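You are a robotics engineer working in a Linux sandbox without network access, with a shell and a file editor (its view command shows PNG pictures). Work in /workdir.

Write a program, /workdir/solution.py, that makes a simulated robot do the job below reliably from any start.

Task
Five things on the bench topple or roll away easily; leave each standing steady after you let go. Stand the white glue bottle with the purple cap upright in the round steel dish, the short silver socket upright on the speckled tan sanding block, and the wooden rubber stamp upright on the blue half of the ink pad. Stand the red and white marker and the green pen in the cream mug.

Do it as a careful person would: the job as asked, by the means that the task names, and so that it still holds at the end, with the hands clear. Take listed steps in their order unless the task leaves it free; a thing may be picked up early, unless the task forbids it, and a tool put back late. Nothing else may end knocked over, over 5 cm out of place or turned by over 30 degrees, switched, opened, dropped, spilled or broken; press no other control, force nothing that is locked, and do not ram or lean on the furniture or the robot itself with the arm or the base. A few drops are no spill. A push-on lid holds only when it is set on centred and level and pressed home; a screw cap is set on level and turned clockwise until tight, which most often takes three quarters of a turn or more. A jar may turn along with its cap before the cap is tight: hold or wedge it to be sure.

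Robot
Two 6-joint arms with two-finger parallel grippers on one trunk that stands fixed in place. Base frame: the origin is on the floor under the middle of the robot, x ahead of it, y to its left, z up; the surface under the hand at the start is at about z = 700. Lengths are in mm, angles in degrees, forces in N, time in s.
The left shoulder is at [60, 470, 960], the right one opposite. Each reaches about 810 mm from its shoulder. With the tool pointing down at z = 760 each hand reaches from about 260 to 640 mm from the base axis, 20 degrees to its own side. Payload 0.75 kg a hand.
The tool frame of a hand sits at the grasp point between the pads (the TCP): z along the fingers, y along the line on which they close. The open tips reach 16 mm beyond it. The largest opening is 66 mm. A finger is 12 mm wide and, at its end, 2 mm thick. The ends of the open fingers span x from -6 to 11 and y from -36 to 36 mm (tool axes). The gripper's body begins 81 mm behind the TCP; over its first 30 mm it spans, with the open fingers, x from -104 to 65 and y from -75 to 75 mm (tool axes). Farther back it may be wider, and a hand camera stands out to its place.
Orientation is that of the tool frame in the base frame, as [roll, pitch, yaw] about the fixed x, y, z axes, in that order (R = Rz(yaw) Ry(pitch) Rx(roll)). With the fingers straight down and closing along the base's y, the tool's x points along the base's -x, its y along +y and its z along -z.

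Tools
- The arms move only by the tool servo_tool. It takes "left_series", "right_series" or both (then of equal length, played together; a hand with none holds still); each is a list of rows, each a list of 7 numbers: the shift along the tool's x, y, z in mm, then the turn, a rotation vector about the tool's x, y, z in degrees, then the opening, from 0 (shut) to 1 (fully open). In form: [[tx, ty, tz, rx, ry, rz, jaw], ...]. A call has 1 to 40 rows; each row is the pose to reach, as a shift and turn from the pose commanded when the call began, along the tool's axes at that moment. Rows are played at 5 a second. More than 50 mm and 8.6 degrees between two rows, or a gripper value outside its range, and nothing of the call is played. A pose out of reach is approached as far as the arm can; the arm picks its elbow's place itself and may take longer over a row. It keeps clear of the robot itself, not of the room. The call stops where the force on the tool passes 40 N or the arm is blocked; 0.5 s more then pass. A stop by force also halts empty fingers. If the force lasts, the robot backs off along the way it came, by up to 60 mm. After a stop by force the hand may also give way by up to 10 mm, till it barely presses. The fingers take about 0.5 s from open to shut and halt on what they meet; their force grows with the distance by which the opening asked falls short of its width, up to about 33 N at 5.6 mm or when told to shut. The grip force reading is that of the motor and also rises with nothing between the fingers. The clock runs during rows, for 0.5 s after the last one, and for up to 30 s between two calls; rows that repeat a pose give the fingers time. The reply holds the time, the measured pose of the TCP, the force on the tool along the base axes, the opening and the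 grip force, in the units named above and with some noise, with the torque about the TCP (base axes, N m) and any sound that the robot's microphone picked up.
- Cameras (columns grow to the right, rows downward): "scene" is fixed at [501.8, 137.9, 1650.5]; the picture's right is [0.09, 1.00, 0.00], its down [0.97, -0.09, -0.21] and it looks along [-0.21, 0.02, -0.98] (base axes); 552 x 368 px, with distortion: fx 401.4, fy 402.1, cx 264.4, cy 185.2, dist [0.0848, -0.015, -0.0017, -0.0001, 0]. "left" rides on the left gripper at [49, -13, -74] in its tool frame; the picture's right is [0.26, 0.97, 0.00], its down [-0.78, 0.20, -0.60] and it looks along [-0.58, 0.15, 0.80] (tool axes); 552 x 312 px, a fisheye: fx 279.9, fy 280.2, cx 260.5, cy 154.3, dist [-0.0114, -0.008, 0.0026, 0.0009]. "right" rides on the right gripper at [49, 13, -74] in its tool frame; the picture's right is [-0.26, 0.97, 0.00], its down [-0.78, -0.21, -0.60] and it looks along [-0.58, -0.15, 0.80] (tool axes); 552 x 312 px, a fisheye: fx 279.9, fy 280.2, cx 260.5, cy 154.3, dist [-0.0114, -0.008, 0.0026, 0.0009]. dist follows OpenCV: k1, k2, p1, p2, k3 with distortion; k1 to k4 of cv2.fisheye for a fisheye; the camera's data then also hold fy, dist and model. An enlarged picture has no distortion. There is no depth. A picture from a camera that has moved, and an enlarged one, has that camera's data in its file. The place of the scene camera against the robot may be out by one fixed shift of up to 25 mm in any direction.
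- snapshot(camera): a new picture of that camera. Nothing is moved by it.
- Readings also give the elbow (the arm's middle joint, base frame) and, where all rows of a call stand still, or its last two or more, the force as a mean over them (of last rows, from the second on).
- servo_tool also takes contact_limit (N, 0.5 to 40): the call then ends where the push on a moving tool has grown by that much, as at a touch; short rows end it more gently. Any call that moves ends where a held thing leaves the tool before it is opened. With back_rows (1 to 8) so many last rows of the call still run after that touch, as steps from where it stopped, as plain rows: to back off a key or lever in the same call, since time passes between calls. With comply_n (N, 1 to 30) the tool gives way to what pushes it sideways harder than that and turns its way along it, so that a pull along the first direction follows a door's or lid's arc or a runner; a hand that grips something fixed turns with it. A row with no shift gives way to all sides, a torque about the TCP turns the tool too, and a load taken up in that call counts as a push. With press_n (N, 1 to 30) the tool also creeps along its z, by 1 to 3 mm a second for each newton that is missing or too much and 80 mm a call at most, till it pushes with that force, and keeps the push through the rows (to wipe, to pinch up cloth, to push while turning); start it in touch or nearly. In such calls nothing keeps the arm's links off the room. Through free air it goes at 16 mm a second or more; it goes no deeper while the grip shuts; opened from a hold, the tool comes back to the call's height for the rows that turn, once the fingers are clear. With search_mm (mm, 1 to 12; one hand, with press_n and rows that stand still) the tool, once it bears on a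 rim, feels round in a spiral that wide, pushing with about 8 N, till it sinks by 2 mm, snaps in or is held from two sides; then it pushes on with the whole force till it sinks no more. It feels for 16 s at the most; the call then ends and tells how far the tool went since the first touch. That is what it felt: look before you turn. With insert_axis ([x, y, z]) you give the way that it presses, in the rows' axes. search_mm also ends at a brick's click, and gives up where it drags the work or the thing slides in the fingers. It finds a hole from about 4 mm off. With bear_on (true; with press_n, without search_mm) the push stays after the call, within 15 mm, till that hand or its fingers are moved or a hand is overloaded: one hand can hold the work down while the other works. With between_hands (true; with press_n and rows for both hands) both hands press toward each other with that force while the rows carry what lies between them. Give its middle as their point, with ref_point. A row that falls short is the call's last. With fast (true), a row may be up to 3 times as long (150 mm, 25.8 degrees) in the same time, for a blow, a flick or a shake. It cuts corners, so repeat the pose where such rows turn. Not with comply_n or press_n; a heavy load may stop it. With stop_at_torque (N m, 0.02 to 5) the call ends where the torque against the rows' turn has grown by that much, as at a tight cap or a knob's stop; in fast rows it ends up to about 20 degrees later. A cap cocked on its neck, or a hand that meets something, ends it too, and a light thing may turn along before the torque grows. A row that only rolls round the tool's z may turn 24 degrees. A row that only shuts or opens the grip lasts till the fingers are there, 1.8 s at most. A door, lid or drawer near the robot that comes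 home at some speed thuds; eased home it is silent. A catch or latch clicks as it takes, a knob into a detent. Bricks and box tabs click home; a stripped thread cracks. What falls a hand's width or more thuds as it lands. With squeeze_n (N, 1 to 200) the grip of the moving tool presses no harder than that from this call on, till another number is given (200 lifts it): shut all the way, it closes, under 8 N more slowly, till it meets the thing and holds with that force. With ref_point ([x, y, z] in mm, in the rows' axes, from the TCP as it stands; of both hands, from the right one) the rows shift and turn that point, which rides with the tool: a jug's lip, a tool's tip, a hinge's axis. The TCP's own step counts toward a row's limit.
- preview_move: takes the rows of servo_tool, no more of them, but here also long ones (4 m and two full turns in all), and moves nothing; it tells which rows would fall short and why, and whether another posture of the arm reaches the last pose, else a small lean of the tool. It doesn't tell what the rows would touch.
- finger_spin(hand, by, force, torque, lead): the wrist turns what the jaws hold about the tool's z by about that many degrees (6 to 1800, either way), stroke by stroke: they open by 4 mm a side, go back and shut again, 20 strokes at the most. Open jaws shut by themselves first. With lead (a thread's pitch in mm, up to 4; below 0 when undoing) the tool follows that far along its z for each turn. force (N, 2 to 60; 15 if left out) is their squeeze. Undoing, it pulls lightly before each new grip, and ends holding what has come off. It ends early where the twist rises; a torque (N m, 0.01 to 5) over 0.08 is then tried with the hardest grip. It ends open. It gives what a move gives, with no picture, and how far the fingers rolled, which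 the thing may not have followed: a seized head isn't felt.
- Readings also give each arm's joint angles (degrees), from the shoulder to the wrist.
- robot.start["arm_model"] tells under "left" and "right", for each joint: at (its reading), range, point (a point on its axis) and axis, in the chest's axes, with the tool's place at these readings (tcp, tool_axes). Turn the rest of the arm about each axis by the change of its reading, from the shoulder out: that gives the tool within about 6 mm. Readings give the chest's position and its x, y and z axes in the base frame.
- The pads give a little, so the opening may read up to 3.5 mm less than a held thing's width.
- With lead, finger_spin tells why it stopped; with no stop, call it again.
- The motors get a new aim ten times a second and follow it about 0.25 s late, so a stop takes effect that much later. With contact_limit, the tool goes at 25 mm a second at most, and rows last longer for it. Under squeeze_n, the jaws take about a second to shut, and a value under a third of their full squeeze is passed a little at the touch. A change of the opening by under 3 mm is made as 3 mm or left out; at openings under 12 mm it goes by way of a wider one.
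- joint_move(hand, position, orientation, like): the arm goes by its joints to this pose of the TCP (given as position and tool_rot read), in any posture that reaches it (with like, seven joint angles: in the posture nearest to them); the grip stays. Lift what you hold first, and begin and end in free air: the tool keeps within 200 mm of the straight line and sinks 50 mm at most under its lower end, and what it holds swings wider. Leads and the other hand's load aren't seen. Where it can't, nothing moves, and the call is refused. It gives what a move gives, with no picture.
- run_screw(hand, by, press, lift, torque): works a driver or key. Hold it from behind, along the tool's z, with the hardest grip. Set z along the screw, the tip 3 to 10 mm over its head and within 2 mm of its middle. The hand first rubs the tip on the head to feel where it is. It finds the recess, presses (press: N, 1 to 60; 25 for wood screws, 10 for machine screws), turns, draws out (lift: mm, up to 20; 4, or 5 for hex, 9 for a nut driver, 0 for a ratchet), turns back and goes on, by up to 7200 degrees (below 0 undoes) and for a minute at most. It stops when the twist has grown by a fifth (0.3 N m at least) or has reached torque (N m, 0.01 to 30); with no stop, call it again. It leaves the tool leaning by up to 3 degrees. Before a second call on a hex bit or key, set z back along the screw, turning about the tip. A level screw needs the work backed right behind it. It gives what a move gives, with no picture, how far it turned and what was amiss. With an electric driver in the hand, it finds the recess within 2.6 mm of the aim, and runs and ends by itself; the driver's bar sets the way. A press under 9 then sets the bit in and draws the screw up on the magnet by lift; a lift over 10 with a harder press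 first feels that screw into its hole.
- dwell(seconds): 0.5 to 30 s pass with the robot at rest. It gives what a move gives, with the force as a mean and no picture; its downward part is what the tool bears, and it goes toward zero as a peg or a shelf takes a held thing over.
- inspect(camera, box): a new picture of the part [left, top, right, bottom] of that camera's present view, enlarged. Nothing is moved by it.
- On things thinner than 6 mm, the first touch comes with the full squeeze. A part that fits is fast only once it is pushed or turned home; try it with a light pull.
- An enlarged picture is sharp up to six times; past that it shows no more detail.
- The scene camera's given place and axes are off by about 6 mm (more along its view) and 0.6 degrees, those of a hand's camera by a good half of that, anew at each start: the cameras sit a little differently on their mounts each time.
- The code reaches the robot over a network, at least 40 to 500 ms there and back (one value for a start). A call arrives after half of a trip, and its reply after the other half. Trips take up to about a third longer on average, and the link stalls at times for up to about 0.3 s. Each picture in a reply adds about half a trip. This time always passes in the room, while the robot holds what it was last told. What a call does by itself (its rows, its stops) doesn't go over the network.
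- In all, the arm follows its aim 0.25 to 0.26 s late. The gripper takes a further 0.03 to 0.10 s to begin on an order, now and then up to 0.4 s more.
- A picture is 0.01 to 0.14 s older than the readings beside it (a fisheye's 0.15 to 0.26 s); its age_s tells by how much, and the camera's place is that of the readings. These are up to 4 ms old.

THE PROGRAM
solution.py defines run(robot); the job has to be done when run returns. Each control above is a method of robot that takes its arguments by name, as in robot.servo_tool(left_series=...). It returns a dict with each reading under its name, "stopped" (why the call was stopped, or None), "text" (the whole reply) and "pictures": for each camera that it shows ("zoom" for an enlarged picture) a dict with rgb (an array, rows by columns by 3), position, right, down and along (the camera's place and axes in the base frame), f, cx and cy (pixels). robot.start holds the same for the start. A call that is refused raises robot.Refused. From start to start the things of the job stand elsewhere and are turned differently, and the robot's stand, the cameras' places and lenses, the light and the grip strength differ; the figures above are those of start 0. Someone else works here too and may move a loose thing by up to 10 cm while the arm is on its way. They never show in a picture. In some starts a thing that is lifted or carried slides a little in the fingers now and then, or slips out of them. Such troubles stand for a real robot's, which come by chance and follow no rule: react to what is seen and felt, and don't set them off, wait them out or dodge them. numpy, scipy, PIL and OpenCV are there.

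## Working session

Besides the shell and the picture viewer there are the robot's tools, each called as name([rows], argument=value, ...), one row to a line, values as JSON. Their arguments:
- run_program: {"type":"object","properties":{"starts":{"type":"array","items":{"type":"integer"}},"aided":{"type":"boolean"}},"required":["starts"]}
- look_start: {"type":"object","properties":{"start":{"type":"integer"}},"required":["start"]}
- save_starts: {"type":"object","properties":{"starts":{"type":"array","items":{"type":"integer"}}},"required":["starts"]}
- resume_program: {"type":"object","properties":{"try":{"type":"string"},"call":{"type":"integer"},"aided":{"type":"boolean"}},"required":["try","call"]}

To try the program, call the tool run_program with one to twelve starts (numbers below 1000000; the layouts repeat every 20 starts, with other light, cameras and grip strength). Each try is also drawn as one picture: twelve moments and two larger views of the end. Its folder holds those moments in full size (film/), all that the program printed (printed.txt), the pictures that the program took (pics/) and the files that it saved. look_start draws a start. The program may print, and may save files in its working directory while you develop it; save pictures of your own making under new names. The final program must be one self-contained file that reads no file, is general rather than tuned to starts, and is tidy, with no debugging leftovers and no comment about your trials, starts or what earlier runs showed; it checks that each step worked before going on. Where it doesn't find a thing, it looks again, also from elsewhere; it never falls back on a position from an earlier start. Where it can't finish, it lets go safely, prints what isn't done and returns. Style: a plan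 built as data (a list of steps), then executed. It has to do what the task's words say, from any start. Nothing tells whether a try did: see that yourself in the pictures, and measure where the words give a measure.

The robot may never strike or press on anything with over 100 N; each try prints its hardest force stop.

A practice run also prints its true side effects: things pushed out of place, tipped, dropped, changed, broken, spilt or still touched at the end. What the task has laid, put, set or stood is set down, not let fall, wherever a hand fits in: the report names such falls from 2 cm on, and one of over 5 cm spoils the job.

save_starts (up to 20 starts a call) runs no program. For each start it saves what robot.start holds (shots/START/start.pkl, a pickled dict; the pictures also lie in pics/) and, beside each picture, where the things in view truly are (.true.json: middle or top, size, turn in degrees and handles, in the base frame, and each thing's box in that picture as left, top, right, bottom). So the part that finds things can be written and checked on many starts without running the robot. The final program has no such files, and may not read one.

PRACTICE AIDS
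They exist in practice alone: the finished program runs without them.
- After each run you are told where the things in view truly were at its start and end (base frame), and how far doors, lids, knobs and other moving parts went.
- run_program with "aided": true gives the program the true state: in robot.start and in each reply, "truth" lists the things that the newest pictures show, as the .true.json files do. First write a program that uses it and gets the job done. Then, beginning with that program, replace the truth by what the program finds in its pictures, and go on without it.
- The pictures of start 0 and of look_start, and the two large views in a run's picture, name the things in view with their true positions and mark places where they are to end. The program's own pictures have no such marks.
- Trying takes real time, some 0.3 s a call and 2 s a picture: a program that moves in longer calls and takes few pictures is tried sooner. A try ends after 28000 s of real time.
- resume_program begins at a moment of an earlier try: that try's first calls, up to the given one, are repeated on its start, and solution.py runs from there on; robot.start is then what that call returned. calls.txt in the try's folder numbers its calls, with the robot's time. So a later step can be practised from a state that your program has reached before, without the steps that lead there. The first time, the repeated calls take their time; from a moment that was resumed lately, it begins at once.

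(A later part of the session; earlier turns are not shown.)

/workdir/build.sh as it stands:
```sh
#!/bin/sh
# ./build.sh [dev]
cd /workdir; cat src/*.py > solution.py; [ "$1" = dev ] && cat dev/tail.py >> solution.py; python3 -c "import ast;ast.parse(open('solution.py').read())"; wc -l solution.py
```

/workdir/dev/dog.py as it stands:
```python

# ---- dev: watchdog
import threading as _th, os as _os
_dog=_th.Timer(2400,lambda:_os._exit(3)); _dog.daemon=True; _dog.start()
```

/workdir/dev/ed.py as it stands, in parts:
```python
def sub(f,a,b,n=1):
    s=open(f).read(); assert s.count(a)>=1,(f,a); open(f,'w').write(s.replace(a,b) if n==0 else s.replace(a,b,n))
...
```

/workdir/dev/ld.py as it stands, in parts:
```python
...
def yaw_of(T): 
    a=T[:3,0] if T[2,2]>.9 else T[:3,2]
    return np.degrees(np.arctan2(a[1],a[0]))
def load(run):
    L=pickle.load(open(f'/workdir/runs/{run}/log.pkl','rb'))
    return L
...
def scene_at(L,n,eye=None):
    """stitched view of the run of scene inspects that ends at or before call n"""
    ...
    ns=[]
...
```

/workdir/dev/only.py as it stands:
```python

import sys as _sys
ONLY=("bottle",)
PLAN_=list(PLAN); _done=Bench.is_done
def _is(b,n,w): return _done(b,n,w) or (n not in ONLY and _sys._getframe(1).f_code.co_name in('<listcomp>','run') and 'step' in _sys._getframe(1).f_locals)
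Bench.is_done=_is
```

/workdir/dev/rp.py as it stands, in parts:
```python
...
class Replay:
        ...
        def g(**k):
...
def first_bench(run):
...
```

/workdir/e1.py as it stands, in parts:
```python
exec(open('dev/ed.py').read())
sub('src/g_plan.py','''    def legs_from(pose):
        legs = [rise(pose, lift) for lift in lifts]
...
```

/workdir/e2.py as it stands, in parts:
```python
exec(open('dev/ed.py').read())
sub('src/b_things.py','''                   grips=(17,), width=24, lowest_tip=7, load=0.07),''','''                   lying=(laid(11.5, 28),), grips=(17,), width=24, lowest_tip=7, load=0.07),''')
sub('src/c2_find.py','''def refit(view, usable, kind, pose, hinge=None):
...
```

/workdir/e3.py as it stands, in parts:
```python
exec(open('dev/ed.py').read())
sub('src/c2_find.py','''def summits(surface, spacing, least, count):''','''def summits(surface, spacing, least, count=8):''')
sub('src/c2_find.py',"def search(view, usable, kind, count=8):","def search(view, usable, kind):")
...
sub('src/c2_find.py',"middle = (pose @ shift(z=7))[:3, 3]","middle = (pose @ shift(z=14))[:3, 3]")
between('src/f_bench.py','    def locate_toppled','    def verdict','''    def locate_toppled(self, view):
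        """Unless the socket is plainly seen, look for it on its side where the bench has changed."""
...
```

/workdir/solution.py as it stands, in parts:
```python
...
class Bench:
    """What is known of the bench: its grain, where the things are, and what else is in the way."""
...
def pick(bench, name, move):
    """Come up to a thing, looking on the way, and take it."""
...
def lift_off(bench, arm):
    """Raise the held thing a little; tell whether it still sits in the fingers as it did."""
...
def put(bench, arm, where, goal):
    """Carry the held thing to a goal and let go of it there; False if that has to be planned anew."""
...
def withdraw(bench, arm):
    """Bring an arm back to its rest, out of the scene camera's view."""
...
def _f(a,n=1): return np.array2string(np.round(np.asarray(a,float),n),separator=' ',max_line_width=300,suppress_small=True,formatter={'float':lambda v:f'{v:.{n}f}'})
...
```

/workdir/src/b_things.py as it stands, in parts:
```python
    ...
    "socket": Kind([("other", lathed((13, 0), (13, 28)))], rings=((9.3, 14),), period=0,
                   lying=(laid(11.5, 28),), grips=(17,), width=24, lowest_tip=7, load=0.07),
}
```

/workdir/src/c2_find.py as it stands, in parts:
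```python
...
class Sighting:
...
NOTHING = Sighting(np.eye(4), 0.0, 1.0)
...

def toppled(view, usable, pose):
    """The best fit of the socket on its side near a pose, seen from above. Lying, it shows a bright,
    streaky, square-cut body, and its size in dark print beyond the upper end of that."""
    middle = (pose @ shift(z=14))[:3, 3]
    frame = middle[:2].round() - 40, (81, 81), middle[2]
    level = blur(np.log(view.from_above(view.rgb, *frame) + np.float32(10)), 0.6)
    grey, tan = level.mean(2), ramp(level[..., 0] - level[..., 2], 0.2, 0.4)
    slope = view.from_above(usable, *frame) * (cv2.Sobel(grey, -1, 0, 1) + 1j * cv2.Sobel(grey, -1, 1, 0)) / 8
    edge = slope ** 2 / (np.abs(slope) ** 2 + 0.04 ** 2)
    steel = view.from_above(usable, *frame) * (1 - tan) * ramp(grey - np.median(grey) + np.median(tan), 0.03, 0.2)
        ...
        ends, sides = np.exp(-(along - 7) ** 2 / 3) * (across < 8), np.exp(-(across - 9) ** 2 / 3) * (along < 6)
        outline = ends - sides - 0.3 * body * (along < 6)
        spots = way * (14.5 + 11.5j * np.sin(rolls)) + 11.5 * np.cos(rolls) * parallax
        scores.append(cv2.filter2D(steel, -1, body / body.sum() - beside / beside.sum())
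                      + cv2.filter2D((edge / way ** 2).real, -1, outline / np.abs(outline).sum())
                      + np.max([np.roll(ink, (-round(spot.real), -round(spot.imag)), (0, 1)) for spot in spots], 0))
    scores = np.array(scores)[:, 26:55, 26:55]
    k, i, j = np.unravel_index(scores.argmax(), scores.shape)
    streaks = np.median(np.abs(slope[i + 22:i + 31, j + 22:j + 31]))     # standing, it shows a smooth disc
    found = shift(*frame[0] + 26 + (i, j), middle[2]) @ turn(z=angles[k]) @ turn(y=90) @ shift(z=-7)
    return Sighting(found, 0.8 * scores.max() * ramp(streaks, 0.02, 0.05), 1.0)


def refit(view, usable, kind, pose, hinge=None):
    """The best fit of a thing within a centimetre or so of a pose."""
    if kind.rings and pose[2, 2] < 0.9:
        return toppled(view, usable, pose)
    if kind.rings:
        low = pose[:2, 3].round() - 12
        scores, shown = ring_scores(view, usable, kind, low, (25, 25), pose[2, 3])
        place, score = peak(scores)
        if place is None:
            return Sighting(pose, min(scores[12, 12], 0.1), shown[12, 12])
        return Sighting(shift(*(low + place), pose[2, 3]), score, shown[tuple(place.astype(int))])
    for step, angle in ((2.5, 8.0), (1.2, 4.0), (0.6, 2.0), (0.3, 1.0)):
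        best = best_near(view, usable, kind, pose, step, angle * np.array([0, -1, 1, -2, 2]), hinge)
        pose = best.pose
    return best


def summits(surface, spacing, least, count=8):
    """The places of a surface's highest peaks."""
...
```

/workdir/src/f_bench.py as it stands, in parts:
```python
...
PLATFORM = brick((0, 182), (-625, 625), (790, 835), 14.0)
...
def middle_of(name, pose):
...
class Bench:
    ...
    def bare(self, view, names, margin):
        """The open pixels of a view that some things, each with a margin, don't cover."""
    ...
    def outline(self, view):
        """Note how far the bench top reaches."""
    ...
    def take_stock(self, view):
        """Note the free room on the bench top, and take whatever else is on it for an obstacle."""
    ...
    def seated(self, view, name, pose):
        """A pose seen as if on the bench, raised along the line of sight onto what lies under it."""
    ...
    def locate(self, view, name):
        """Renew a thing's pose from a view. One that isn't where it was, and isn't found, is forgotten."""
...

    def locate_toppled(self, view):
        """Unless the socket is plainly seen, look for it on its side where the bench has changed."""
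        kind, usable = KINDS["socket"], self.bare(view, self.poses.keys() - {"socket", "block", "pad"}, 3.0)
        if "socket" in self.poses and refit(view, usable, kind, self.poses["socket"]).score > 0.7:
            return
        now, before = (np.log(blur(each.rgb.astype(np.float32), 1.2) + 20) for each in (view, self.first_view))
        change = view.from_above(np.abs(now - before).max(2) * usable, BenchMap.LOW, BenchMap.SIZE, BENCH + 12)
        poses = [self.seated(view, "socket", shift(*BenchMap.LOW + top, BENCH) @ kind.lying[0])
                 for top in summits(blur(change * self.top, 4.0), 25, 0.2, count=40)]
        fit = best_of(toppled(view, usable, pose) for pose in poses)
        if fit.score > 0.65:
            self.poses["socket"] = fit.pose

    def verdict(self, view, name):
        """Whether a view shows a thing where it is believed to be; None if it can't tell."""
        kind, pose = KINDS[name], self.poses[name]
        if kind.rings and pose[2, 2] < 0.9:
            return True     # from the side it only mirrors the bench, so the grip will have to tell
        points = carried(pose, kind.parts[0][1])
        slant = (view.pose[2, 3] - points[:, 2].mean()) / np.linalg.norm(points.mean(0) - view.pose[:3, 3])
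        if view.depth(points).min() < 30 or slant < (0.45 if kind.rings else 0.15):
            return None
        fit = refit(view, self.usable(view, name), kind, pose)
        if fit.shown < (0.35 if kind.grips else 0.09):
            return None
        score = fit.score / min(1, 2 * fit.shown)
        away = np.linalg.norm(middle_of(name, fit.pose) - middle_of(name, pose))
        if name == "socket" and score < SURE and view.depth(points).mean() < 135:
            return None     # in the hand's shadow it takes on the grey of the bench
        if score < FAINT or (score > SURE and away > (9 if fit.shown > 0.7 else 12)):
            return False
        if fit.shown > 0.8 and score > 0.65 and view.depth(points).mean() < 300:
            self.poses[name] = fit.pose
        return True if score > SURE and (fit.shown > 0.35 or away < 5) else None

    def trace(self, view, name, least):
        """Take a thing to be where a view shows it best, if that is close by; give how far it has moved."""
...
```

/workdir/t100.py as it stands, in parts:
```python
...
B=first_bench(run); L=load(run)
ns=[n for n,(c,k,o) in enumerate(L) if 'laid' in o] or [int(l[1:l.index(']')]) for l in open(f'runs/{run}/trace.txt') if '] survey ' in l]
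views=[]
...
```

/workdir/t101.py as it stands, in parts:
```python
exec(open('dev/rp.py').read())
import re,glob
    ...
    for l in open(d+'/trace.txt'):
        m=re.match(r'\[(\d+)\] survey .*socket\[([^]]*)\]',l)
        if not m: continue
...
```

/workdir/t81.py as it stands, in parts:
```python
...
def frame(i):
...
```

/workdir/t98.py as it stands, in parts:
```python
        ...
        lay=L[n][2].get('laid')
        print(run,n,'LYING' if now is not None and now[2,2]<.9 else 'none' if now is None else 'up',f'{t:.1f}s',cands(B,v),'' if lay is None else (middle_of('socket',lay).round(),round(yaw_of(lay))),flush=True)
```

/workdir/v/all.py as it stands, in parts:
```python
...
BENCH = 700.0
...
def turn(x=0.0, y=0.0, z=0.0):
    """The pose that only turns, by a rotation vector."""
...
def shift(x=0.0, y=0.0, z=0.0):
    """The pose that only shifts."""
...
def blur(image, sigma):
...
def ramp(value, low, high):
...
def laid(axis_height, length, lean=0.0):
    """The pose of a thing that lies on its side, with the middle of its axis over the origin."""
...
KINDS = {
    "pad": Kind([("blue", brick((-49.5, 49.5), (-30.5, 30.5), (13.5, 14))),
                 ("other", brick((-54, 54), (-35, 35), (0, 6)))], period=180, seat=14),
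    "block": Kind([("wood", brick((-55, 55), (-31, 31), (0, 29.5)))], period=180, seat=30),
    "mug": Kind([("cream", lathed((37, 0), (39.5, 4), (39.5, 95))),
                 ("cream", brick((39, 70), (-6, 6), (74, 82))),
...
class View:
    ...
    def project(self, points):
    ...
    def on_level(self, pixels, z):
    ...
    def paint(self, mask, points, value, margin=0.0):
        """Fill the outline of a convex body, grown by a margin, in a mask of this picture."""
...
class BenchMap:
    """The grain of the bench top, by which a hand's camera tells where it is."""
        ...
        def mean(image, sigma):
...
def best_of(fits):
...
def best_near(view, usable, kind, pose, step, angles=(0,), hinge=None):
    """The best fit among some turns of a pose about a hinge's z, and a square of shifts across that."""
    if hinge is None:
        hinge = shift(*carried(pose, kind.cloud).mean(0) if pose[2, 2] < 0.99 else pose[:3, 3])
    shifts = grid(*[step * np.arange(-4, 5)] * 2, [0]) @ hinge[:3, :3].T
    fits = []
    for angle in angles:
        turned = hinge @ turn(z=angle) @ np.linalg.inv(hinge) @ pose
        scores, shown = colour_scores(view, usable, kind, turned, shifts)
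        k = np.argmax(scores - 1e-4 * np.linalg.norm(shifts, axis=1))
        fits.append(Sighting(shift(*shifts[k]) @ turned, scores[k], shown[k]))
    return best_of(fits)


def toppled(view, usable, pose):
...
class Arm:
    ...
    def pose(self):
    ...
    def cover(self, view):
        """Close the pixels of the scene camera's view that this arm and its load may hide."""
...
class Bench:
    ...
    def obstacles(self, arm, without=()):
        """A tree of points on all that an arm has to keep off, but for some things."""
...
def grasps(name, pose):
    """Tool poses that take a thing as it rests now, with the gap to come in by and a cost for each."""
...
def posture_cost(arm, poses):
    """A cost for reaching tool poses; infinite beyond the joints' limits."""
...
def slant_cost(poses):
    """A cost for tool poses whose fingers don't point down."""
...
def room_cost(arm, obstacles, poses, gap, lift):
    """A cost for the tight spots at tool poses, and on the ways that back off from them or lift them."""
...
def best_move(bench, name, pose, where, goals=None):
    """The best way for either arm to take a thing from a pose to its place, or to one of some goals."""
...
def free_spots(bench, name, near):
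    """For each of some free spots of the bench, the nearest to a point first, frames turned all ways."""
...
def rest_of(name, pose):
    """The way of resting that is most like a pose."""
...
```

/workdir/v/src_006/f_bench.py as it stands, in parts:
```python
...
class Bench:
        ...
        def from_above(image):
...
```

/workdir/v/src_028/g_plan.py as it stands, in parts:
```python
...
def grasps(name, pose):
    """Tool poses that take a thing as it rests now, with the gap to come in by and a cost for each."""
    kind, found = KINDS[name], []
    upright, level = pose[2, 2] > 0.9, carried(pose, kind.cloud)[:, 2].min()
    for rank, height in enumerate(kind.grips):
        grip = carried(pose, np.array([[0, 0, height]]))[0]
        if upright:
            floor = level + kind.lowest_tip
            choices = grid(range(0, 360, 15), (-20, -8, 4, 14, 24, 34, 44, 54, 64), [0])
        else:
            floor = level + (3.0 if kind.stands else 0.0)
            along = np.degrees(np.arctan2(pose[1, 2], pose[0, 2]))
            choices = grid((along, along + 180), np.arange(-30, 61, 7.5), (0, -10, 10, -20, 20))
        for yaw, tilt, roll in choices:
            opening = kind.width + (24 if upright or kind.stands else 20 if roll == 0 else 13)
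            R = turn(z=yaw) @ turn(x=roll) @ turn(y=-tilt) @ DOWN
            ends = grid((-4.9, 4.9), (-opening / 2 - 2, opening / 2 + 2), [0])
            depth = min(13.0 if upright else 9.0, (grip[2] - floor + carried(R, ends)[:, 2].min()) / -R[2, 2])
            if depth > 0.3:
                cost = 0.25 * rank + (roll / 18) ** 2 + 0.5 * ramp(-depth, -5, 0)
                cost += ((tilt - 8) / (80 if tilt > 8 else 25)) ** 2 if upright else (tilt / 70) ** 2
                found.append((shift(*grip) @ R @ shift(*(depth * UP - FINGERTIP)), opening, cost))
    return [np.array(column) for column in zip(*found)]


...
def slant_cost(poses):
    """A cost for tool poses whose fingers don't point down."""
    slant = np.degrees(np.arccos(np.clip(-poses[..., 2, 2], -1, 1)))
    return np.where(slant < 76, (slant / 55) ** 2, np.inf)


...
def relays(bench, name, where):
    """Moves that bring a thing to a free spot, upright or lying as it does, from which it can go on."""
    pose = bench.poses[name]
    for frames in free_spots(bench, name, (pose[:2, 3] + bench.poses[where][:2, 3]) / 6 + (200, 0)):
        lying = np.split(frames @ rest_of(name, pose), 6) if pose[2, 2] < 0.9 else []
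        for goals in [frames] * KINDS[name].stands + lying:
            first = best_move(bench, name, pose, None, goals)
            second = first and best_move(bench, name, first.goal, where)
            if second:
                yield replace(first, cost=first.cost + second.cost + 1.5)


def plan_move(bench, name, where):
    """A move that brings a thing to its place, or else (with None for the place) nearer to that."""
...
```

```bash
cd /workdir && python3 - <<'E'
exec(open('dev/ed.py').read())
sub('src/c2_find.py','''def toppled(view, usable, pose):
''','''def mottle(view, point):
    """How uneven the socket looks about a point, from 0 to 1. Upright, it shows a smooth disc."""
    grey = np.log(view.from_above(view.rgb, point[:2] - 6, (13, 13), point[2]) + np.float32(10)).mean(2)
    return ramp(np.median(np.hypot(*np.gradient(blur(grey, 0.6)))[2:-2, 2:-2]), 0.02, 0.05)


def toppled(view, usable, pose):
''')
sub('src/c2_find.py','''    streaks = np.median(np.abs(slope[i + 22:i + 31, j + 22:j + 31]))     # standing, it shows a smooth disc
    found = shift(*frame[0] + 26 + (i, j), middle[2]) @ turn(z=angles[k]) @ turn(y=90) @ shift(z=-7)
    return Sighting(found, 0.8 * scores.max() * ramp(streaks, 0.02, 0.05), 1.0)
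''','''    centre = np.r_[frame[0] + 26 + (i, j), middle[2]]
    found = shift(*centre) @ turn(z=angles[k]) @ turn(y=90) @ shift(z=-7)
    return Sighting(found, 0.8 * scores.max() * mottle(view, centre), 1.0)
''')
sub('src/c2_find.py','''        return toppled(view, usable, pose)
''','''        return NOTHING
''')
s=open('src/f_bench.py').read()
a=s.index('    def locate_toppled'); b=s.index('    def verdict')
s=s[:a]+'''    def locate_toppled(self, view):
        """Find the socket if it has fallen over: on its head, its disc has a hole; if it shows no disc,
        it is sought on its side where the bench has changed."""
        kind, usable = KINDS["socket"], self.bare(view, self.poses.keys() - {"socket", "block", "pad"}, 3.0)
        disc = refit(view, usable, kind, self.poses["socket"]) if "socket" in self.poses else NOTHING
        if disc.score > 0.7:
            middle = middle_of("socket", disc.pose)
            if disc.shown > 0.9 and mottle(view, middle) > 0.5:
                self.poses["socket"] = shift(*view.on_level(view.project(middle), middle[2] + 14)) @ turn(x=180)
            return
        level = BenchMap.LOW, BenchMap.SIZE, BENCH + 12
        now, before = (blur(np.log(each.from_above(each.rgb, *level) + np.float32(20)), 1.0)
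                       for each in (view, self.first_view))
        change = blur(np.abs(now - before).max(2) * view.from_above(usable, *level) * self.top, 4.0)
        best = max(0.42, disc.score)
        for top in summits(change, 25, 0.18, count=40):
            guess = self.seated(view, "socket", shift(*BenchMap.LOW + top, BENCH) @ kind.lying[0])
            fit = toppled(view, usable, guess)
            merit = fit.score * ramp(change[tuple(top)], 0.1, 0.35)
            if merit > best:
                best, self.poses["socket"] = merit, fit.pose

'''+s[b:]
open('src/f_bench.py','w').write(s)
sub('src/f_bench.py','return True     # from the side it only mirrors the bench, so the grip will have to tell','return True     # fallen over, it shows a hand too little, so the grip will have to tell')
sub('src/g_plan.py','upright, level = pose[2, 2] > 0.9, carried','upright, level = abs(pose[2, 2]) > 0.9, carried')
E
cat > t102.py <<'E'
exec(open('dev/rp.py').read())
for run in sys.argv[1:]:
    B=first_bench(run); L=load(run)
    ns=[n for n,(c,k,o) in enumerate(L) if 'laid' in o] or [int(l[1:l.index(']')]) for l in open(f'runs/{run}/trace.txt') if '] survey ' in l][1:]
    for n in ns[:6]:
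        v=scene_at(L,n,B.eye); v.paint(v.open,PLATFORM-(20,0,0),0)
        for a in B.arms: a.last_seen=1; a.cover(v)
        B.outline(v)
        for name in KINDS: B.locate(v,name)
        t=time.time(); B.locate_toppled(v); now=B.poses.get('socket'); t=time.time()-t
        lay=L[n][2].get('laid')
        print(run,n,'none' if now is None else (round(now[2,2]),middle_of('socket',now).round().tolist(),round(yaw_of(now))),f'{t:.1f}s','' if lay is None else (middle_of('socket',lay).round(),round(yaw_of(lay))),flush=True)
    if run.startswith('030') and now is not None and now[2,2]<.9:
        B.take_stock(v); t=time.time()
        try: m,w=plan_move(B,'socket','block'); print('  plan',w,m.arm.side,round(m.cost,1),round(m.goal[2,2]),round(time.time()-t))
        except Setback as e: print('  ',e,round(time.time()-t))
E
time (timeout 550 xargs -a v/runs2.txt -P 2 -n1 env OMP_NUM_THREADS=1 OPENBLAS_NUM_THREADS=1 python3 t102.py 2>&1 | cut -c1-200)
```

```text
027_start0 62 (0, [351.0, 270.0, 712.0], 110) 0.3s (array([356., 271., 712.]), 109)
027_start0 110 (0, [397.0, 91.0, 712.0], -90) 0.3s (array([390.,  90., 712.]), -101)
030_start96 42 (-1, [527.0, 147.0, 714.0], -90) 0.0s 
027_start0 157 (0, [390.0, 88.0, 712.0], 180) 0.3s (array([390.,  89., 712.]), 176)
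030_start96 59 (-1, [527.0, 147.0, 714.0], -90) 0.0s 
027_start0 206 (0, [616.0, 144.0, 742.0], 140) 0.3s (array([614., 148., 742.]), 140)
030_start96 92 (-1, [519.0, 136.0, 714.0], -90) 0.0s 
Traceback (most recent call last):
  File "/workdir/t102.py", line 3, in <module>
    B=first_bench(run); L=load(run)
  File "<string>", line 12, in first_bench
  File "<string>", line 34, in load
FileNotFoundError: [Errno 2] No such file or directory: '/workdir/runs/027_start3/log.pkl'
030_start96 124 (-1, [505.0, 131.0, 714.0], -90) 0.0s 
030_start96 145 (-1, [505.0, 131.0, 714.0], -90) 0.0s 
030_start96 200 (-1, [386.0, 97.0, 714.0], -90) 0.0s 
026_start79 58 (1, [402.0, -94.0, 714.0], 0) 0.0s 
026_start79 87 (0, [362.0, -140.0, 712.0], -20) 0.5s 
026_start79 131 (0, [348.0, -135.0, 712.0], 160) 0.5s 
026_start79 180 (0, [362.0, -140.0, 712.0], -20) 0.7s 
026_start79 236 (0, [354.0, -125.0, 712.0], 160) 0.9s 
026_start79 295 (0, [354.0, -125.0, 712.0], 160) 1.0s 
030_start98 40 (0, [256.0, -241.0, 712.0], -60) 0.5s 
030_start98 48 (0, [256.0, -241.0, 712.0], -60) 0.4s 
   no arm has a clear way to do it 68
030_start98 56 (0, [256.0, -241.0, 712.0], -60) 0.4s 
030_start98 64 (0, [256.0, -241.0, 712.0], -60) 0.5s 
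030_start98 72 (0, [256.0, -241.0, 712.0], -60) 0.4s 
030_start98 80 (0, [256.0, -241.0, 712.0], -60) 0.4s 
030_start102 39 (0, [563.0, 25.0, 712.0], 180) 0.4s 
030_start102 86 (0, [563.0, 25.0, 712.0], 180) 0.3s 
030_start102 132 (0, [563.0, 25.0, 712.0], 180) 0.3s 
030_start102 178 (0, [563.0, 25.0, 712.0], 180) 0.3s 
   no arm has a clear way to do it 11
   no arm has a clear way to do it 33
real	2m21.053s
user	4m30.662s
sys	0m2.999s
```

```bash
cd /workdir && cat > t103.py <<'E'
exec(open('dev/rp.py').read())
run='030_start96'; B=first_bench(run); L=load(run)
v=scene_at(L,200,B.eye); v.paint(v.open,PLATFORM-(20,0,0),0)
for a in B.arms: a.last_seen=1; a.cover(v)
B.outline(v)
for name in KINDS: B.locate(v,name)
B.locate_toppled(v); B.take_stock(v); pose=B.poses['socket']; print(pose.round(2))
T,o,c=grasps('socket',pose); print(len(T),sorted(set(np.degrees(np.arccos(-T[:,2,2])).round())),T[:,2,3].min(),T[:,2,3].max())
for frames in free_spots(B,'socket',(pose[:2,3]+B.poses['block'][:2,3])/6+(200,0))[:4]:
    for goals in np.split(frames@rest_of('socket',pose),6):
        f=best_move(B,'socket',pose,None,goals); s=best_move(B,'socket',goals[0],'block')
        print(frames[0][:2,3],round(yaw_of(goals[0])),f and round(f.cost,1),s and round(s.cost,1))
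T,o,c=grasps('socket',goals[0]); print(len(T),sorted(set(np.degrees(np.arccos(-T[:,2,2])).round())),T[:,2,3].min(),T[:,2,3].max())
E
timeout 300 python3 t103.py; grep -h "plan_move\|LAID" runs/027_start0/trace.txt | cut -c1-160
```

```text
[[  1.     0.     0.   386.31]
 [  0.    -1.    -0.    97.24]
 [  0.     0.    -1.   728.  ]
 [  0.     0.     0.     1.  ]]
168 [np.float64(4.0), np.float64(8.0), np.float64(14.0), np.float64(20.0), np.float64(24.0), np.float64(34.0), np.float64(44.0)] 722.3429000615677 725.2414180017703
[360.  30.] -90 None None
[360.  30.] -30 None None
[360.  30.] 30 None 7.1
[360.  30.] 90 None 4.5
[360.  30.] 150 None 6.3
[360.  30.] -150 None None
[390.   0.] -90 None None
[390.   0.] -30 None None
[390.   0.] 30 None 10.2
[390.   0.] 90 None 4.7
[390.   0.] 150 None 6.8
[390.   0.] -150 None None
[360. 180.] -90 None 6.4
[360. 180.] -30 None 8.9
[360. 180.] 30 None None
[360. 180.] 90 None 4.9
[360. 180.] 150 None 7.4
[360. 180.] -150 None 5.2
[390. 180.] -90 None 6.8
[390. 180.] -30 None None
[390. 180.] 30 None None
[390. 180.] 90 None 9.7
[390. 180.] 150 None 6.0
[390. 180.] -150 None 5.7
90 [np.float64(0.0), np.float64(8.0), np.float64(10.0), np.float64(12.0), np.float64(15.0), np.float64(18.0), np.float64(20.0), np.float64(21.0), np.float64(23.0), np.float64(25.0), np.float64(30.0), np.float64(31.0), np.float64(38.0), np.float64(39.0), np.float64(45.0), np.float64(46.0), np.float64(53.0), np.float64(60.0), np.float64(61.0)] 715.9011910972763 726.4853881324493
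[55] LAID [356.1 270.8 711.5] [-0.32 0.95 0.00]
[103] LAID [389.6 90.4 711.5] [-0.19 -0.98 0.00]
[150] LAID [389.8 89.2 711.5] [-1.00 0.06 0.00]
[199] LAID [614.2 147.9 741.5] [-0.77 0.64 0.00]
[207] plan_move socket->block left cost 10.4 tilt 38>-52 q [-30 52 76 -22 15 30] [-15 60 70 -70 46 -69]
```

```bash
cd /workdir && python3 - <<'E'
exec(open('dev/ed.py').read())
sub('src/g_plan.py','''            floor = level + kind.lowest_tip
''','''            grip[2], floor = level + height, level + kind.lowest_tip
''')
s=open('src/f_bench.py').read()
a=s.index('        best = max(0.42'); b=s.index('    def verdict')
s=s[:a]+'''        fits = []
        for top in summits(change, 25, 0.18, count=40):
            guess = shift(*BenchMap.LOW + top, BENCH) @ kind.lying[0]
            fit = toppled(view, usable, self.seated(view, "socket", guess))
            fits.append(replace(fit, score=fit.score * ramp(change[tuple(top)], 0.1, 0.35)))
        if best_of(fits).score > max(0.42, disc.score):
            self.poses["socket"] = toppled(view, usable, best_of(fits).pose).pose

'''+s[b:]
open('src/f_bench.py','w').write(s)
E
timeout 300 python3 t103.py | head -30; timeout 250 python3 t102.py 030_start98 | head -2
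```

```text
[[  1.     0.     0.   386.31]
 [  0.    -1.    -0.    97.24]
 [  0.     0.    -1.   728.  ]
 [  0.     0.     0.     1.  ]]
216 [np.float64(4.0), np.float64(8.0), np.float64(14.0), np.float64(20.0), np.float64(24.0), np.float64(34.0), np.float64(44.0), np.float64(54.0), np.float64(64.0)] 722.0132053606878 725.2414180017703
[360.  30.] -90 None None
[360.  30.] -30 None None
[360.  30.] 30 None 7.1
[360.  30.] 90 None 4.5
[360.  30.] 150 None 6.3
[360.  30.] -150 None None
[390.   0.] -90 None None
[390.   0.] -30 None None
[390.   0.] 30 None 10.2
[390.   0.] 90 None 4.7
[390.   0.] 150 None 6.8
[390.   0.] -150 None None
[360. 180.] -90 None 6.4
[360. 180.] -30 None 8.9
[360. 180.] 30 None None
[360. 180.] 90 None 4.9
[360. 180.] 150 None 7.4
[360. 180.] -150 None 5.2
[390. 180.] -90 None 6.8
[390. 180.] -30 None None
[390. 180.] 30 None None
[390. 180.] 90 None 9.7
[390. 180.] 150 None 6.0
[390. 180.] -150 None 5.7
90 [np.float64(0.0), np.float64(8.0), np.float64(10.0), np.float64(12.0), np.float64(15.0), np.float64(18.0), np.float64(20.0), np.float64(21.0), np.float64(23.0), np.float64(25.0), np.float64(30.0), np.float64(31.0), np.float64(38.0), np.float64(39.0), np.float64(45.0), np.float64(46.0), np.float64(53.0), np.float64(60.0), np.float64(61.0)] 715.9011910972763 726.4853881324493
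030_start98 40 (0, [255.0, -244.0, 712.0], -40) 0.5s 
030_start98 48 (0, [255.0, -244.0, 712.0], -40) 0.4s Traceback (most recent call last):
  File "/workdir/t102.py", line 12, in <module>
    print(run,n,'none' if now is None else (round(now[2,2]),middle_of('socket',now).round().tolist(),round(yaw_of(now))),f'{t:.1f}s','' if lay is None else (middle_of('socket',lay).round(),round(yaw_of(lay))),flush=True)
    ~~~~~^^^^^^^^^^^^^^^^^^^^^^^^^^^^^^^^^^^^^^^^^^^^^^^^^^^^^^^^^^^^^^^^^^^^^^^^^^^^^^^^^^^^^^^^^^^^^^^^^^^^^^^^^^^^^^^^^^^^^^^^^^^^^^^^^^^^^^^^^^^^^^^^^^^^^^^^^^^^^^^^^^^^^^^^^^^^^^^^^^^^^^^^^^^^^^^^^^^^^^^^^^^^^^^^^^^
BrokenPipeError: [Errno 32] Broken pipe
Exception ignored on flushing sys.stdout:
BrokenPipeError: [Errno 32] Broken pipe
```

```bash
cd /workdir && cat >> t103.py <<'E'
print('----')
T,o,c=grasps('socket',pose); tilt=np.degrees(np.arccos(-T[:,2,2])).round()
for arm in B.arms:
    ob=B.obstacles(arm,['socket']); p=posture_cost(arm,T); r=room_cost(arm,ob,T,48,60.)
    print(arm.side,{t:(int(np.isfinite(p[tilt==t]).sum()),int(np.isfinite((p+r)[tilt==t]).sum())) for t in (24,34,44,54,64)})
    ok=np.isfinite(p+r)&(tilt>30); holds=np.linalg.inv(T[ok])@pose
    G=free_spots(B,'socket',(360,180))[0]@laid(11.5,28)
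    tools=G@np.linalg.inv(holds)[:,None]; s=slant_cost(tools); pc=posture_cost(arm,tools)
    f=np.isfinite(s+pc); print(np.isfinite(s).sum(),f.sum(),np.isfinite(room_cost(arm,ob,tools[f],46,36.)).sum() if f.any() else 0)
    if f.any(): print(sorted(set(zip(np.degrees(np.arccos(-tools[f][:,2,2])).round().tolist(),(tools[f][:,2,0]).round(1).tolist(),(tools[f][:,2,1]).round(1).tolist())))[:20])
E
timeout 300 python3 t103.py | sed -n '/----/,$p'
```

```text
----
left {24: (20, 18), 34: (14, 11), 44: (12, 9), 54: (9, 1), 64: (5, 0)}
60 28 0
[(61.0, 0.5, -0.7), (61.0, 0.7, -0.5), (67.0, 0.6, -0.7), (70.0, 0.4, -0.9), (74.0, 0.4, -0.9)]
right {24: (0, 0), 34: (3, 3), 44: (4, 2), 54: (4, 0), 64: (2, 0)}
60 0 0
```

```bash
cd /workdir && python3 - <<'E'
exec(open('dev/ed.py').read())
sub('src/b_things.py','''                   lying=(laid(11.5, 28),), grips=(17,), width=24, lowest_tip=7, load=0.07),''','''                   lying=tuple(laid(11.5, 28) @ turn(z=roll) for roll in range(0, 360, 15)),
                   grips=(17,), width=24, lowest_tip=7, load=0.07),''')
sub('src/g_plan.py','''    """A cost for tool poses whose fingers don't point down."""
    slant = np.degrees(np.arccos(np.clip(-poses[..., 2, 2], -1, 1)))
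    return np.where(slant < 76, (slant / 55) ** 2, np.inf)''','''    """A cost for tool poses whose fingers don't point down; infinite if one is well above the other."""
    slant = np.degrees(np.arccos(np.clip(-poses[..., 2, 2], -1, 1)))
    return np.where((slant < 76) & (np.abs(poses[..., 2, 1]) < 0.4), (slant / 55) ** 2, np.inf)''')
sub('src/g_plan.py','''    """Moves that bring a thing to a free spot, upright or lying as it does, from which it can go on."""
    pose = bench.poses[name]
''','''    """Moves that bring a thing to a free spot, upright or lying, from which it can go on."""
    pose = bench.poses[name]
    rests = KINDS[name].lying if pose[2, 2] < -0.9 else [rest_of(name, pose)]   # off its head, any side will do
''')
sub('src/g_plan.py','''np.split(frames @ rest_of(name, pose), 6) if''','''np.split(np.vstack(frames[:, None] @ rests), 6) if''')
E
cat > t103.py <<'E'
exec(open('dev/rp.py').read())
run='030_start96'; B=first_bench(run); L=load(run)
for n in (200,124,257):
    v=scene_at(L,n,B.eye); v.paint(v.open,PLATFORM-(20,0,0),0)
    for a in B.arms: a.last_seen=1; a.cover(v)
    B.outline(v)
    for name in KINDS: B.locate(v,name)
    B.locate_toppled(v); B.take_stock(v); pose=B.poses['socket']; t=time.time()
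    try:
        m,w=plan_move(B,'socket','block'); a=pose@np.linalg.inv(m.hold); b=m.goal@np.linalg.inv(m.hold)
        print(n,pose[:3,3].round(),w,m.arm.side,round(m.cost,1),m.goal[:3,3].round(),a[2,:3].round(2),b[2,:3].round(2),round(time.time()-t))
    except Setback as e: print(n,e,round(time.time()-t))
E
timeout 550 python3 t103.py
```

```text
200 [386.  97. 728.] None left 12.0 [360. 166. 712.] [-0.81  0.   -0.59] [ 0.59 -0.   -0.81] 12
124 [505. 131. 728.] None left 11.3 [360. 166. 712.] [-0.81 -0.   -0.59] [ 0.59  0.   -0.81] 16
257 [592. 147. 758.] None left 11.5 [378.  83. 712.] [-0.9   0.   -0.44] [ 0.44  0.   -0.9 ] 39
```

```bash
cd /workdir && cat > dev/flip.py <<'E'

# ---- dev: lay the socket down (and stand it on its head) first, then let the program recover it
ONLY=("socket",)
_survey=Bench.survey
def _make(b):
    rng=np.random.default_rng(int(abs(b.robot.start['right_position'][1]*10)+abs(b.robot.start['left_position'][0]*10)))
    stages=[np.array(KINDS['socket'].lying)]+[np.array([shift(z=28)@turn(x=180)])]*int(rng.random()<0.5)
    for rests in stages:
        pose=b.poses['socket']; move=None
        for frames in free_spots(b,'socket',pose[:2,3]+rng.normal(0,40,2))[:6]:
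            frames=np.roll(frames,rng.integers(12),0)[:6 if len(rests)>1 else 12]
            move=best_move(b,'socket',pose,None,np.vstack(frames[:,None]@rests))
            if move: break
        if not move: break
        try:
            pick(b,'socket',move); lift_off(b,move.arm); put(b,move.arm,None,move.goal)
        except Setback as e: print('dev',e); return
        finally: withdraw(b,move.arm)
        print('dev: set',_f(middle_of('socket',b.poses['socket']),0),_f(b.poses['socket'][:3,2],1))
    del b.poses['socket']
def _sv(b):
    _survey(b)
    if not _ST.get('made'):
        _ST['made']=1; _make(b); _survey(b)
Bench.survey=_sv
TRIES_PER_STEP=5
E
./build.sh dev && cat dev/only.py dev/flip.py dev/dog.py >> solution.py && python3 -c "import ast;ast.parse(open('/workdir/solution.py').read())"
```

```text
1882 solution.py
```

run_program(starts=[103,104,105,106,107,108,109,110], aided=true)

```text
start 103: the program ran to its end; ended at 142 s after 80 calls; force stops 0; side effects: mug was pushed out of place; picture: runs/031_start103/film.png
truly, at the start (base frame, mm): glue bottle middle [362.0, -281.0, 787.0], turned -5.0 degrees; screw dish top [500.0, -240.0, 714.0], turned -90.0 degrees; 19 mm socket middle [390.0, -154.0, 714.0], turned -157.0 degrees; sanding block middle [550.0, -100.0, 715.0], turned -90.0 degrees; rubber stamp middle [484.0, 79.0, 739.0], turned -127.0 degrees; ink pad top [329.0, 167.0, 714.0], turned -89.0 degrees; marker pen middle [265.0, -130.0, 709.0], turned 2.0 degrees; mug middle [437.0, -67.0, 747.0], turned -162.0 degrees; pen middle [328.0, 55.0, 705.0], turned 10.0 degrees; ink pad middle [365.0, 168.0, 708.0], turned -89.0 degrees; steel parts dish middle [500.0, -240.0, 721.0], turned -90.0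 degrees; spare plate screw middle [493.0, -342.0, 704.0], turned -70.0 degrees; spray bottle middle [530.0, -460.0, 835.0], turned 10.0 degrees; spare plate screw middle [524.0, -358.0, 704.0], turned 40.0 degrees; spare plate screw middle [478.0, -404.0, 704.0], turned 170.0 degrees
truly, at the end (base frame, mm): glue bottle middle [362.0, -281.0, 787.0], turned -5.0 degrees; screw dish top [500.0, -240.0, 714.0], turned -90.0 degrees; 19 mm socket middle [549.0, -99.0, 744.0], turned -127.0 degrees; sanding block middle [550.0, -100.0, 715.0], turned -90.0 degrees; rubber stamp middle [484.0, 79.0, 739.0], turned -127.0 degrees; ink pad top [329.0, 167.0, 714.0], turned -89.0 degrees; marker pen middle [265.0, -130.0, 709.0], turned 2.0 degrees; mug middle [390.0, -25.0, 747.0], turned -164.0 degrees; pen middle [328.0, 55.0, 705.0], turned 10.0 degrees
truly, parts that move: parts drawer slides from 0 (shut) to 330 (open) mm: 0 at the start, 0 to 0 on the way, 0 at the end
dev something is in the hand's way
done: all five things stand in their places
calls 80 time 141.3 real 242

start 104: the program ran to its end; ended at 328 s after 154 calls; force stops 0; side effects: none; picture: runs/031_start104/film.png
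truly, at the start (base frame, mm): glue bottle middle [253.0, -164.0, 787.0], turned -32.0 degrees; screw dish top [500.0, -40.0, 714.0], turned -90.0 degrees; 19 mm socket middle [324.0, 150.0, 714.0], turned 97.0 degrees; sanding block middle [550.0, 100.0, 715.0], turned -90.0 degrees; rubber stamp middle [583.0, 231.0, 739.0], turned -139.0 degrees; ink pad top [316.0, 350.0, 714.0], turned -88.0 degrees; marker pen middle [278.0, -34.0, 709.0], turned 98.0 degrees; mug middle [438.0, 120.0, 747.0], turned 0.0 degrees; pen middle [362.0, 224.0, 705.0], turned -16.0 degrees; spray bottle trigger middle [494.0, -266.0, 925.0], turned to -0.0 degrees (shut 0.0, open 20.0); worn castor middle [692.0, 376.0, 1229.0], turned -90.0 degrees; steel parts dish middle [500.0, -40.0, 721.0], turned -90.0 degrees; worn castor wheel middle [692.0, 373.0, 1245.0], turned to -0.0 degrees (shut 0.0, open 360.0); ink pad middle [352.0, 352.0, 708.0], turned -88.0 degrees; spare plate screw middle [494.0, -142.0, 704.0], turned -70.0 degrees; spray bottle middle [530.0, -260.0, 835.0], turned 10.0 degrees
truly, at the end (base frame, mm): glue bottle middle [253.0, -164.0, 787.0], turned -32.0 degrees; screw dish top [500.0, -40.0, 714.0], turned -90.0 degrees; 19 mm socket middle [542.0, 114.0, 744.0], turned 121.0 degrees; sanding block middle [550.0, 100.0, 715.0], turned -90.0 degrees; rubber stamp middle [583.0, 231.0, 739.0], turned -139.0 degrees; ink pad top [316.0, 350.0, 714.0], turned -88.0 degrees; marker pen middle [278.0, -34.0, 709.0], turned 98.0 degrees; mug middle [438.0, 120.0, 747.0], turned 0.0 degrees; pen middle [362.0, 224.0, 705.0], turned -16.0 degrees
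truly, parts that move: spray bottle trigger turns from 0 (shut) to 20 (open) degrees: -0 at the start, -0 to -0 on the way, -0 at the end; worn castor wheel turns from 0 (shut) to 360 (open) degrees: -0 at the start, -0 to -0 on the way, -0 at the end; parts drawer slides from 0 (shut) to 330 (open) mm: 0 at the start, 0 to 0 on the way, 0 at the end; tool drawer slides from 0 (shut) to 330 (open) mm: 0 at the start, 0 to 0 on the way, 0 at the end; spare castor wheel turns from 0 (shut) to 360 (open) degrees: -0 at the start, -0 to -0 on the way, -0 at the end
dev: set [329 61 712] [-0.5 0.9 0.0]
done: all five things stand in their places
calls 154 time 326.4 real 536

start 105: the program ran to its end; ended at 171 s after 83 calls; force stops 0; side effects: none; picture: runs/031_start105/film.png
truly, at the start (base frame, mm): glue bottle middle [570.0, -139.0, 787.0], turned -161.0 degrees; screw dish top [665.0, 113.0, 714.0], turned -45.0 degrees; 19 mm socket middle [403.0, 103.0, 714.0], turned 160.0 degrees; sanding block middle [601.0, 247.0, 715.0], turned -45.0 degrees; rubber stamp middle [436.0, 322.0, 739.0], turned -30.0 degrees; ink pad top [356.0, 278.0, 714.0], turned 127.0 degrees; marker pen middle [431.0, -6.0, 709.0], turned 27.0 degrees; mug middle [484.0, 192.0, 747.0], turned -67.0 degrees; pen middle [294.0, 103.0, 705.0], turned -24.0 degrees; ink pad middle [327.0, 256.0, 708.0], turned 127.0 degrees; cross-head screwdriver middle [670.0, 466.0, 711.0], turned 23.0 degrees; height lever rod middle [557.0, 519.0, 708.0], turned -58.0 degrees
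truly, at the end (base frame, mm): glue bottle middle [570.0, -139.0, 787.0], turned -161.0 degrees; screw dish top [665.0, 113.0, 714.0], turned -45.0 degrees; 19 mm socket middle [601.0, 246.0, 744.0], turned 64.0 degrees; sanding block middle [601.0, 247.0, 715.0], turned -45.0 degrees; rubber stamp middle [436.0, 322.0, 739.0], turned -30.0 degrees; ink pad top [356.0, 278.0, 714.0], turned 127.0 degrees; marker pen middle [431.0, -6.0, 709.0], turned 27.0 degrees; mug middle [484.0, 192.0, 747.0], turned -67.0 degrees; pen middle [294.0, 103.0, 705.0], turned -24.0 degrees
truly, parts that move: parts drawer slides from 0 (shut) to 330 (open) mm: 0 at the start, 0 to 0 on the way, 0 at the end; tool drawer slides from 0 (shut) to 330 (open) mm: 0 at the start, 0 to 0 on the way, 0 at the end
dev the socket isn't where it was
done: all five things stand in their places
calls 83 time 167.9 real 290

start 106: the program ran to its end; ended at 194 s after 86 calls; force stops 0; side effects: none; picture: runs/031_start106/film.png
truly, at the start (base frame, mm): glue bottle middle [308.0, -159.0, 787.0], turned -89.0 degrees; screw dish top [500.0, -40.0, 714.0], turned -90.0 degrees; 19 mm socket middle [342.0, 59.0, 714.0], turned 178.0 degrees; sanding block middle [550.0, 100.0, 715.0], turned -90.0 degrees; rubber stamp middle [538.0, 210.0, 739.0], turned 150.0 degrees; ink pad top [307.0, 434.0, 714.0], turned -103.0 degrees; marker pen middle [237.0, -31.0, 709.0], turned -85.0 degrees; mug middle [428.0, 143.0, 747.0], turned 174.0 degrees; pen middle [272.0, 179.0, 705.0], turned -161.0 degrees; spray bottle trigger middle [494.0, -266.0, 925.0], turned to -0.0 degrees (shut 0.0, open 20.0); ink pad middle [342.0, 426.0, 708.0], turned -103.0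 degrees; steel parts dish middle [500.0, -40.0, 721.0], turned -90.0 degrees; spray bottle middle [530.0, -260.0, 835.0], turned 10.0 degrees; spare plate screw middle [478.0, -204.0, 704.0], turned 170.0 degrees; spare plate screw middle [524.0, -158.0, 704.0], turned 40.0 degrees
truly, at the end (base frame, mm): glue bottle middle [308.0, -159.0, 787.0], turned -89.0 degrees; screw dish top [500.0, -40.0, 714.0], turned -90.0 degrees; 19 mm socket middle [550.0, 100.0, 744.0], turned -163.0 degrees; sanding block middle [550.0, 100.0, 715.0], turned -90.0 degrees; rubber stamp middle [538.0, 210.0, 739.0], turned 150.0 degrees; ink pad top [307.0, 434.0, 714.0], turned -103.0 degrees; marker pen middle [237.0, -31.0, 709.0], turned -85.0 degrees; mug middle [428.0, 143.0, 747.0], turned 174.0 degrees; pen middle [272.0, 179.0, 705.0], turned -161.0 degrees
truly, parts that move: spray bottle trigger turns from 0 (shut) to 20 (open) degrees: -0 at the start, -0 to -0 on the way, -0 at the end; parts drawer slides from 0 (shut) to 330 (open) mm: 0 at the start, 0 to 0 on the way, 0 at the end; spare castor wheel turns from 0 (shut) to 360 (open) degrees: -0 at the start, -0 to -0 on the way, -0 at the end
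dev the socket isn't where it was
done: all five things stand in their places
calls 86 time 190.7 real 332

start 107: the program ran to its end; ended at 635 s after 239 calls; force stops 0; side effects: none; picture: runs/031_start107/film.png
truly, at the start (base frame, mm): glue bottle middle [414.0, -279.0, 787.0], turned 20.0 degrees; screw dish top [550.0, -240.0, 714.0], turned -90.0 degrees; 19 mm socket middle [423.0, -181.0, 714.0], turned -107.0 degrees; sanding block middle [600.0, -100.0, 715.0], turned -90.0 degrees; rubber stamp middle [575.0, 55.0, 739.0], turned 122.0 degrees; ink pad top [471.0, 133.0, 714.0], turned 92.0 degrees; marker pen middle [298.0, -234.0, 709.0], turned 94.0 degrees; mug middle [417.0, -75.0, 747.0], turned -177.0 degrees; pen middle [399.0, -2.0, 705.0], turned 4.0 degrees; ink pad middle [435.0, 131.0, 708.0], turned 92.0 degrees; spray bottle middle [580.0, -460.0, 835.0], turned 10.0 degrees; steel parts dish middle [550.0, -240.0, 721.0], turned -90.0 degrees; spare plate screw middle [544.0, -342.0, 704.0], turned -70.0 degrees; spare plate screw middle [528.0, -404.0, 704.0], turned 170.0 degrees; spare plate screw middle [574.0, -358.0, 704.0], turned 40.0 degrees; spare castor wheel middle [662.0, -395.0, 724.0], turned to -0.0 degrees (shut 0.0, open 360.0)
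truly, at the end (base frame, mm): glue bottle middle [414.0, -279.0, 787.0], turned 20.0 degrees; screw dish top [550.0, -240.0, 714.0], turned -90.0 degrees; 19 mm socket middle [598.0, -102.0, 744.0], turned -31.0 degrees; sanding block middle [600.0, -100.0, 715.0], turned -90.0 degrees; rubber stamp middle [575.0, 55.0, 739.0], turned 122.0 degrees; ink pad top [471.0, 133.0, 714.0], turned 92.0 degrees; marker pen middle [298.0, -234.0, 709.0], turned 94.0 degrees; mug middle [417.0, -75.0, 747.0], turned -177.0 degrees; pen middle [399.0, -2.0, 705.0], turned 4.0 degrees
truly, parts that move: spare castor wheel turns from 0 (shut) to 360 (open) degrees: -0 at the start, -0 to -0 on the way, -0 at the end; parts drawer slides from 0 (shut) to 330 (open) mm: 0 at the start, 0 to 0 on the way, 0 at the end; tool drawer slides from 0 (shut) to 330 (open) mm: 0 at the start, 0 to 0 on the way, 0 at the end
dev: set [298 -62 712] [-0.5 -0.9 0.0]
dev: set [299 -59 714] [-0.0 0.0 -1.0]
socket to block: the fingers closed to 0 mm, not on the socket
done: all five things stand in their places
calls 239 time 630.8 real 978

start 108: the simulator could not run this start; take another

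start 109: the program ran to its end; ended at 109 s after 44 calls; force stops 0; side effects: socket tipped; socket is still touched; picture: runs/031_start109/film.png
truly, at the start (base frame, mm): glue bottle middle [340.0, -284.0, 787.0], turned -76.0 degrees; screw dish top [550.0, -240.0, 714.0], turned -90.0 degrees; 19 mm socket middle [445.0, -289.0, 714.0], turned 74.0 degrees; sanding block middle [600.0, -100.0, 715.0], turned -90.0 degrees; rubber stamp middle [543.0, 113.0, 739.0], turned 55.0 degrees; ink pad top [397.0, 209.0, 714.0], turned -157.0 degrees; marker pen middle [305.0, -129.0, 709.0], turned 157.0 degrees; mug middle [495.0, -71.0, 747.0], turned 102.0 degrees; pen middle [270.0, 54.0, 705.0], turned -99.0 degrees; ink pad middle [411.0, 176.0, 708.0], turned -157.0 degrees; steel parts dish middle [550.0, -240.0, 721.0], turned -90.0 degrees; spray bottle middle [580.0, -460.0, 835.0], turned 10.0 degrees; spare plate screw middle [528.0, -404.0, 704.0], turned 170.0 degrees; spare plate screw middle [574.0, -358.0, 704.0], turned 40.0 degrees
truly, at the end (base frame, mm): glue bottle middle [340.0, -284.0, 787.0], turned -76.0 degrees; screw dish top [550.0, -240.0, 714.0], turned -90.0 degrees; 19 mm socket middle [49.0, -288.0, 1074.0], turned 95.0 degrees; sanding block middle [600.0, -100.0, 715.0], turned -90.0 degrees; rubber stamp middle [543.0, 113.0, 739.0], turned 55.0 degrees; ink pad top [397.0, 209.0, 714.0], turned -157.0 degrees; marker pen middle [305.0, -129.0, 709.0], turned 157.0 degrees; mug middle [495.0, -71.0, 747.0], turned 102.0 degrees; pen middle [270.0, 54.0, 705.0], turned -99.0 degrees
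truly, parts that move: spare castor wheel turns from 0 (shut) to 360 (open) degrees: -0 at the start, -0 to -0 on the way, -0 at the end; parts drawer slides from 0 (shut) to 330 (open) mm: 0 at the start, 0 to 0 on the way, 0 at the end
dev no clear way for the arm
not done: the socket isn't standing on or in the block
calls 44 time 104.1 real 207

start 110: the program ran to its end; ended at 379 s after 143 calls; force stops 0; side effects: socket tipped; picture: runs/031_start110/film.png
truly, at the start (base frame, mm): glue bottle middle [276.0, -343.0, 787.0], turned 144.0 degrees; screw dish top [500.0, -290.0, 714.0], turned -90.0 degrees; 19 mm socket middle [339.0, -185.0, 714.0], turned 96.0 degrees; sanding block middle [550.0, -150.0, 715.0], turned -90.0 degrees; rubber stamp middle [502.0, 37.0, 739.0], turned -143.0 degrees; ink pad top [357.0, 113.0, 714.0], turned 90.0 degrees; marker pen middle [244.0, -184.0, 709.0], turned -34.0 degrees; mug middle [418.0, -82.0, 747.0], turned -163.0 degrees; pen middle [258.0, -101.0, 705.0], turned -13.0 degrees; ink pad middle [321.0, 113.0, 708.0], turned 90.0 degrees; spray bottle middle [530.0, -510.0, 835.0], turned 10.0 degrees; steel parts dish middle [500.0, -290.0, 721.0], turned -90.0 degrees; spare plate screw middle [494.0, -392.0, 704.0], turned -70.0 degrees; spare plate screw middle [478.0, -454.0, 704.0], turned 170.0 degrees; spare plate screw middle [524.0, -408.0, 704.0], turned 40.0 degrees; cross-head screwdriver middle [753.0, -44.0, 711.0], turned -22.0 degrees
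truly, at the end (base frame, mm): glue bottle middle [276.0, -343.0, 787.0], turned 144.0 degrees; screw dish top [500.0, -290.0, 714.0], turned -90.0 degrees; 19 mm socket middle [374.0, -397.0, 714.0], turned 82.0 degrees; sanding block middle [550.0, -150.0, 715.0], turned -90.0 degrees; rubber stamp middle [502.0, 37.0, 739.0], turned -143.0 degrees; ink pad top [357.0, 113.0, 714.0], turned 90.0 degrees; marker pen middle [244.0, -184.0, 709.0], turned -34.0 degrees; mug middle [418.0, -82.0, 747.0], turned -163.0 degrees; pen middle [258.0, -101.0, 705.0], turned -13.0 degrees
truly, parts that move: parts drawer slides from 0 (shut) to 330 (open) mm: 0 at the start, 0 to 0 on the way, 0 at the end; spare castor wheel turns from 0 (shut) to 360 (open) degrees: -0 at the start, -0 to -0 on the way, -0 at the end; spray bottle trigger turns from 0 (shut) to 20 (open) degrees: -0 at the start, -0 to -0 on the way, -0 at the end
dev: set [353 -360 712] [0.0 -1.0 0.0]
dev: set [378 -388 714] [0.0 0.0 -1.0]
socket to block: no arm has a clear way to do it
socket to block: no arm has a clear way to do it
socket to block: no arm has a clear way to do it
socket to block: no arm has a clear way to do it
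socket to block: no arm has a clear way to do it
not done: the socket isn't standing on or in the block
calls 143 time 222.8 real 913
```

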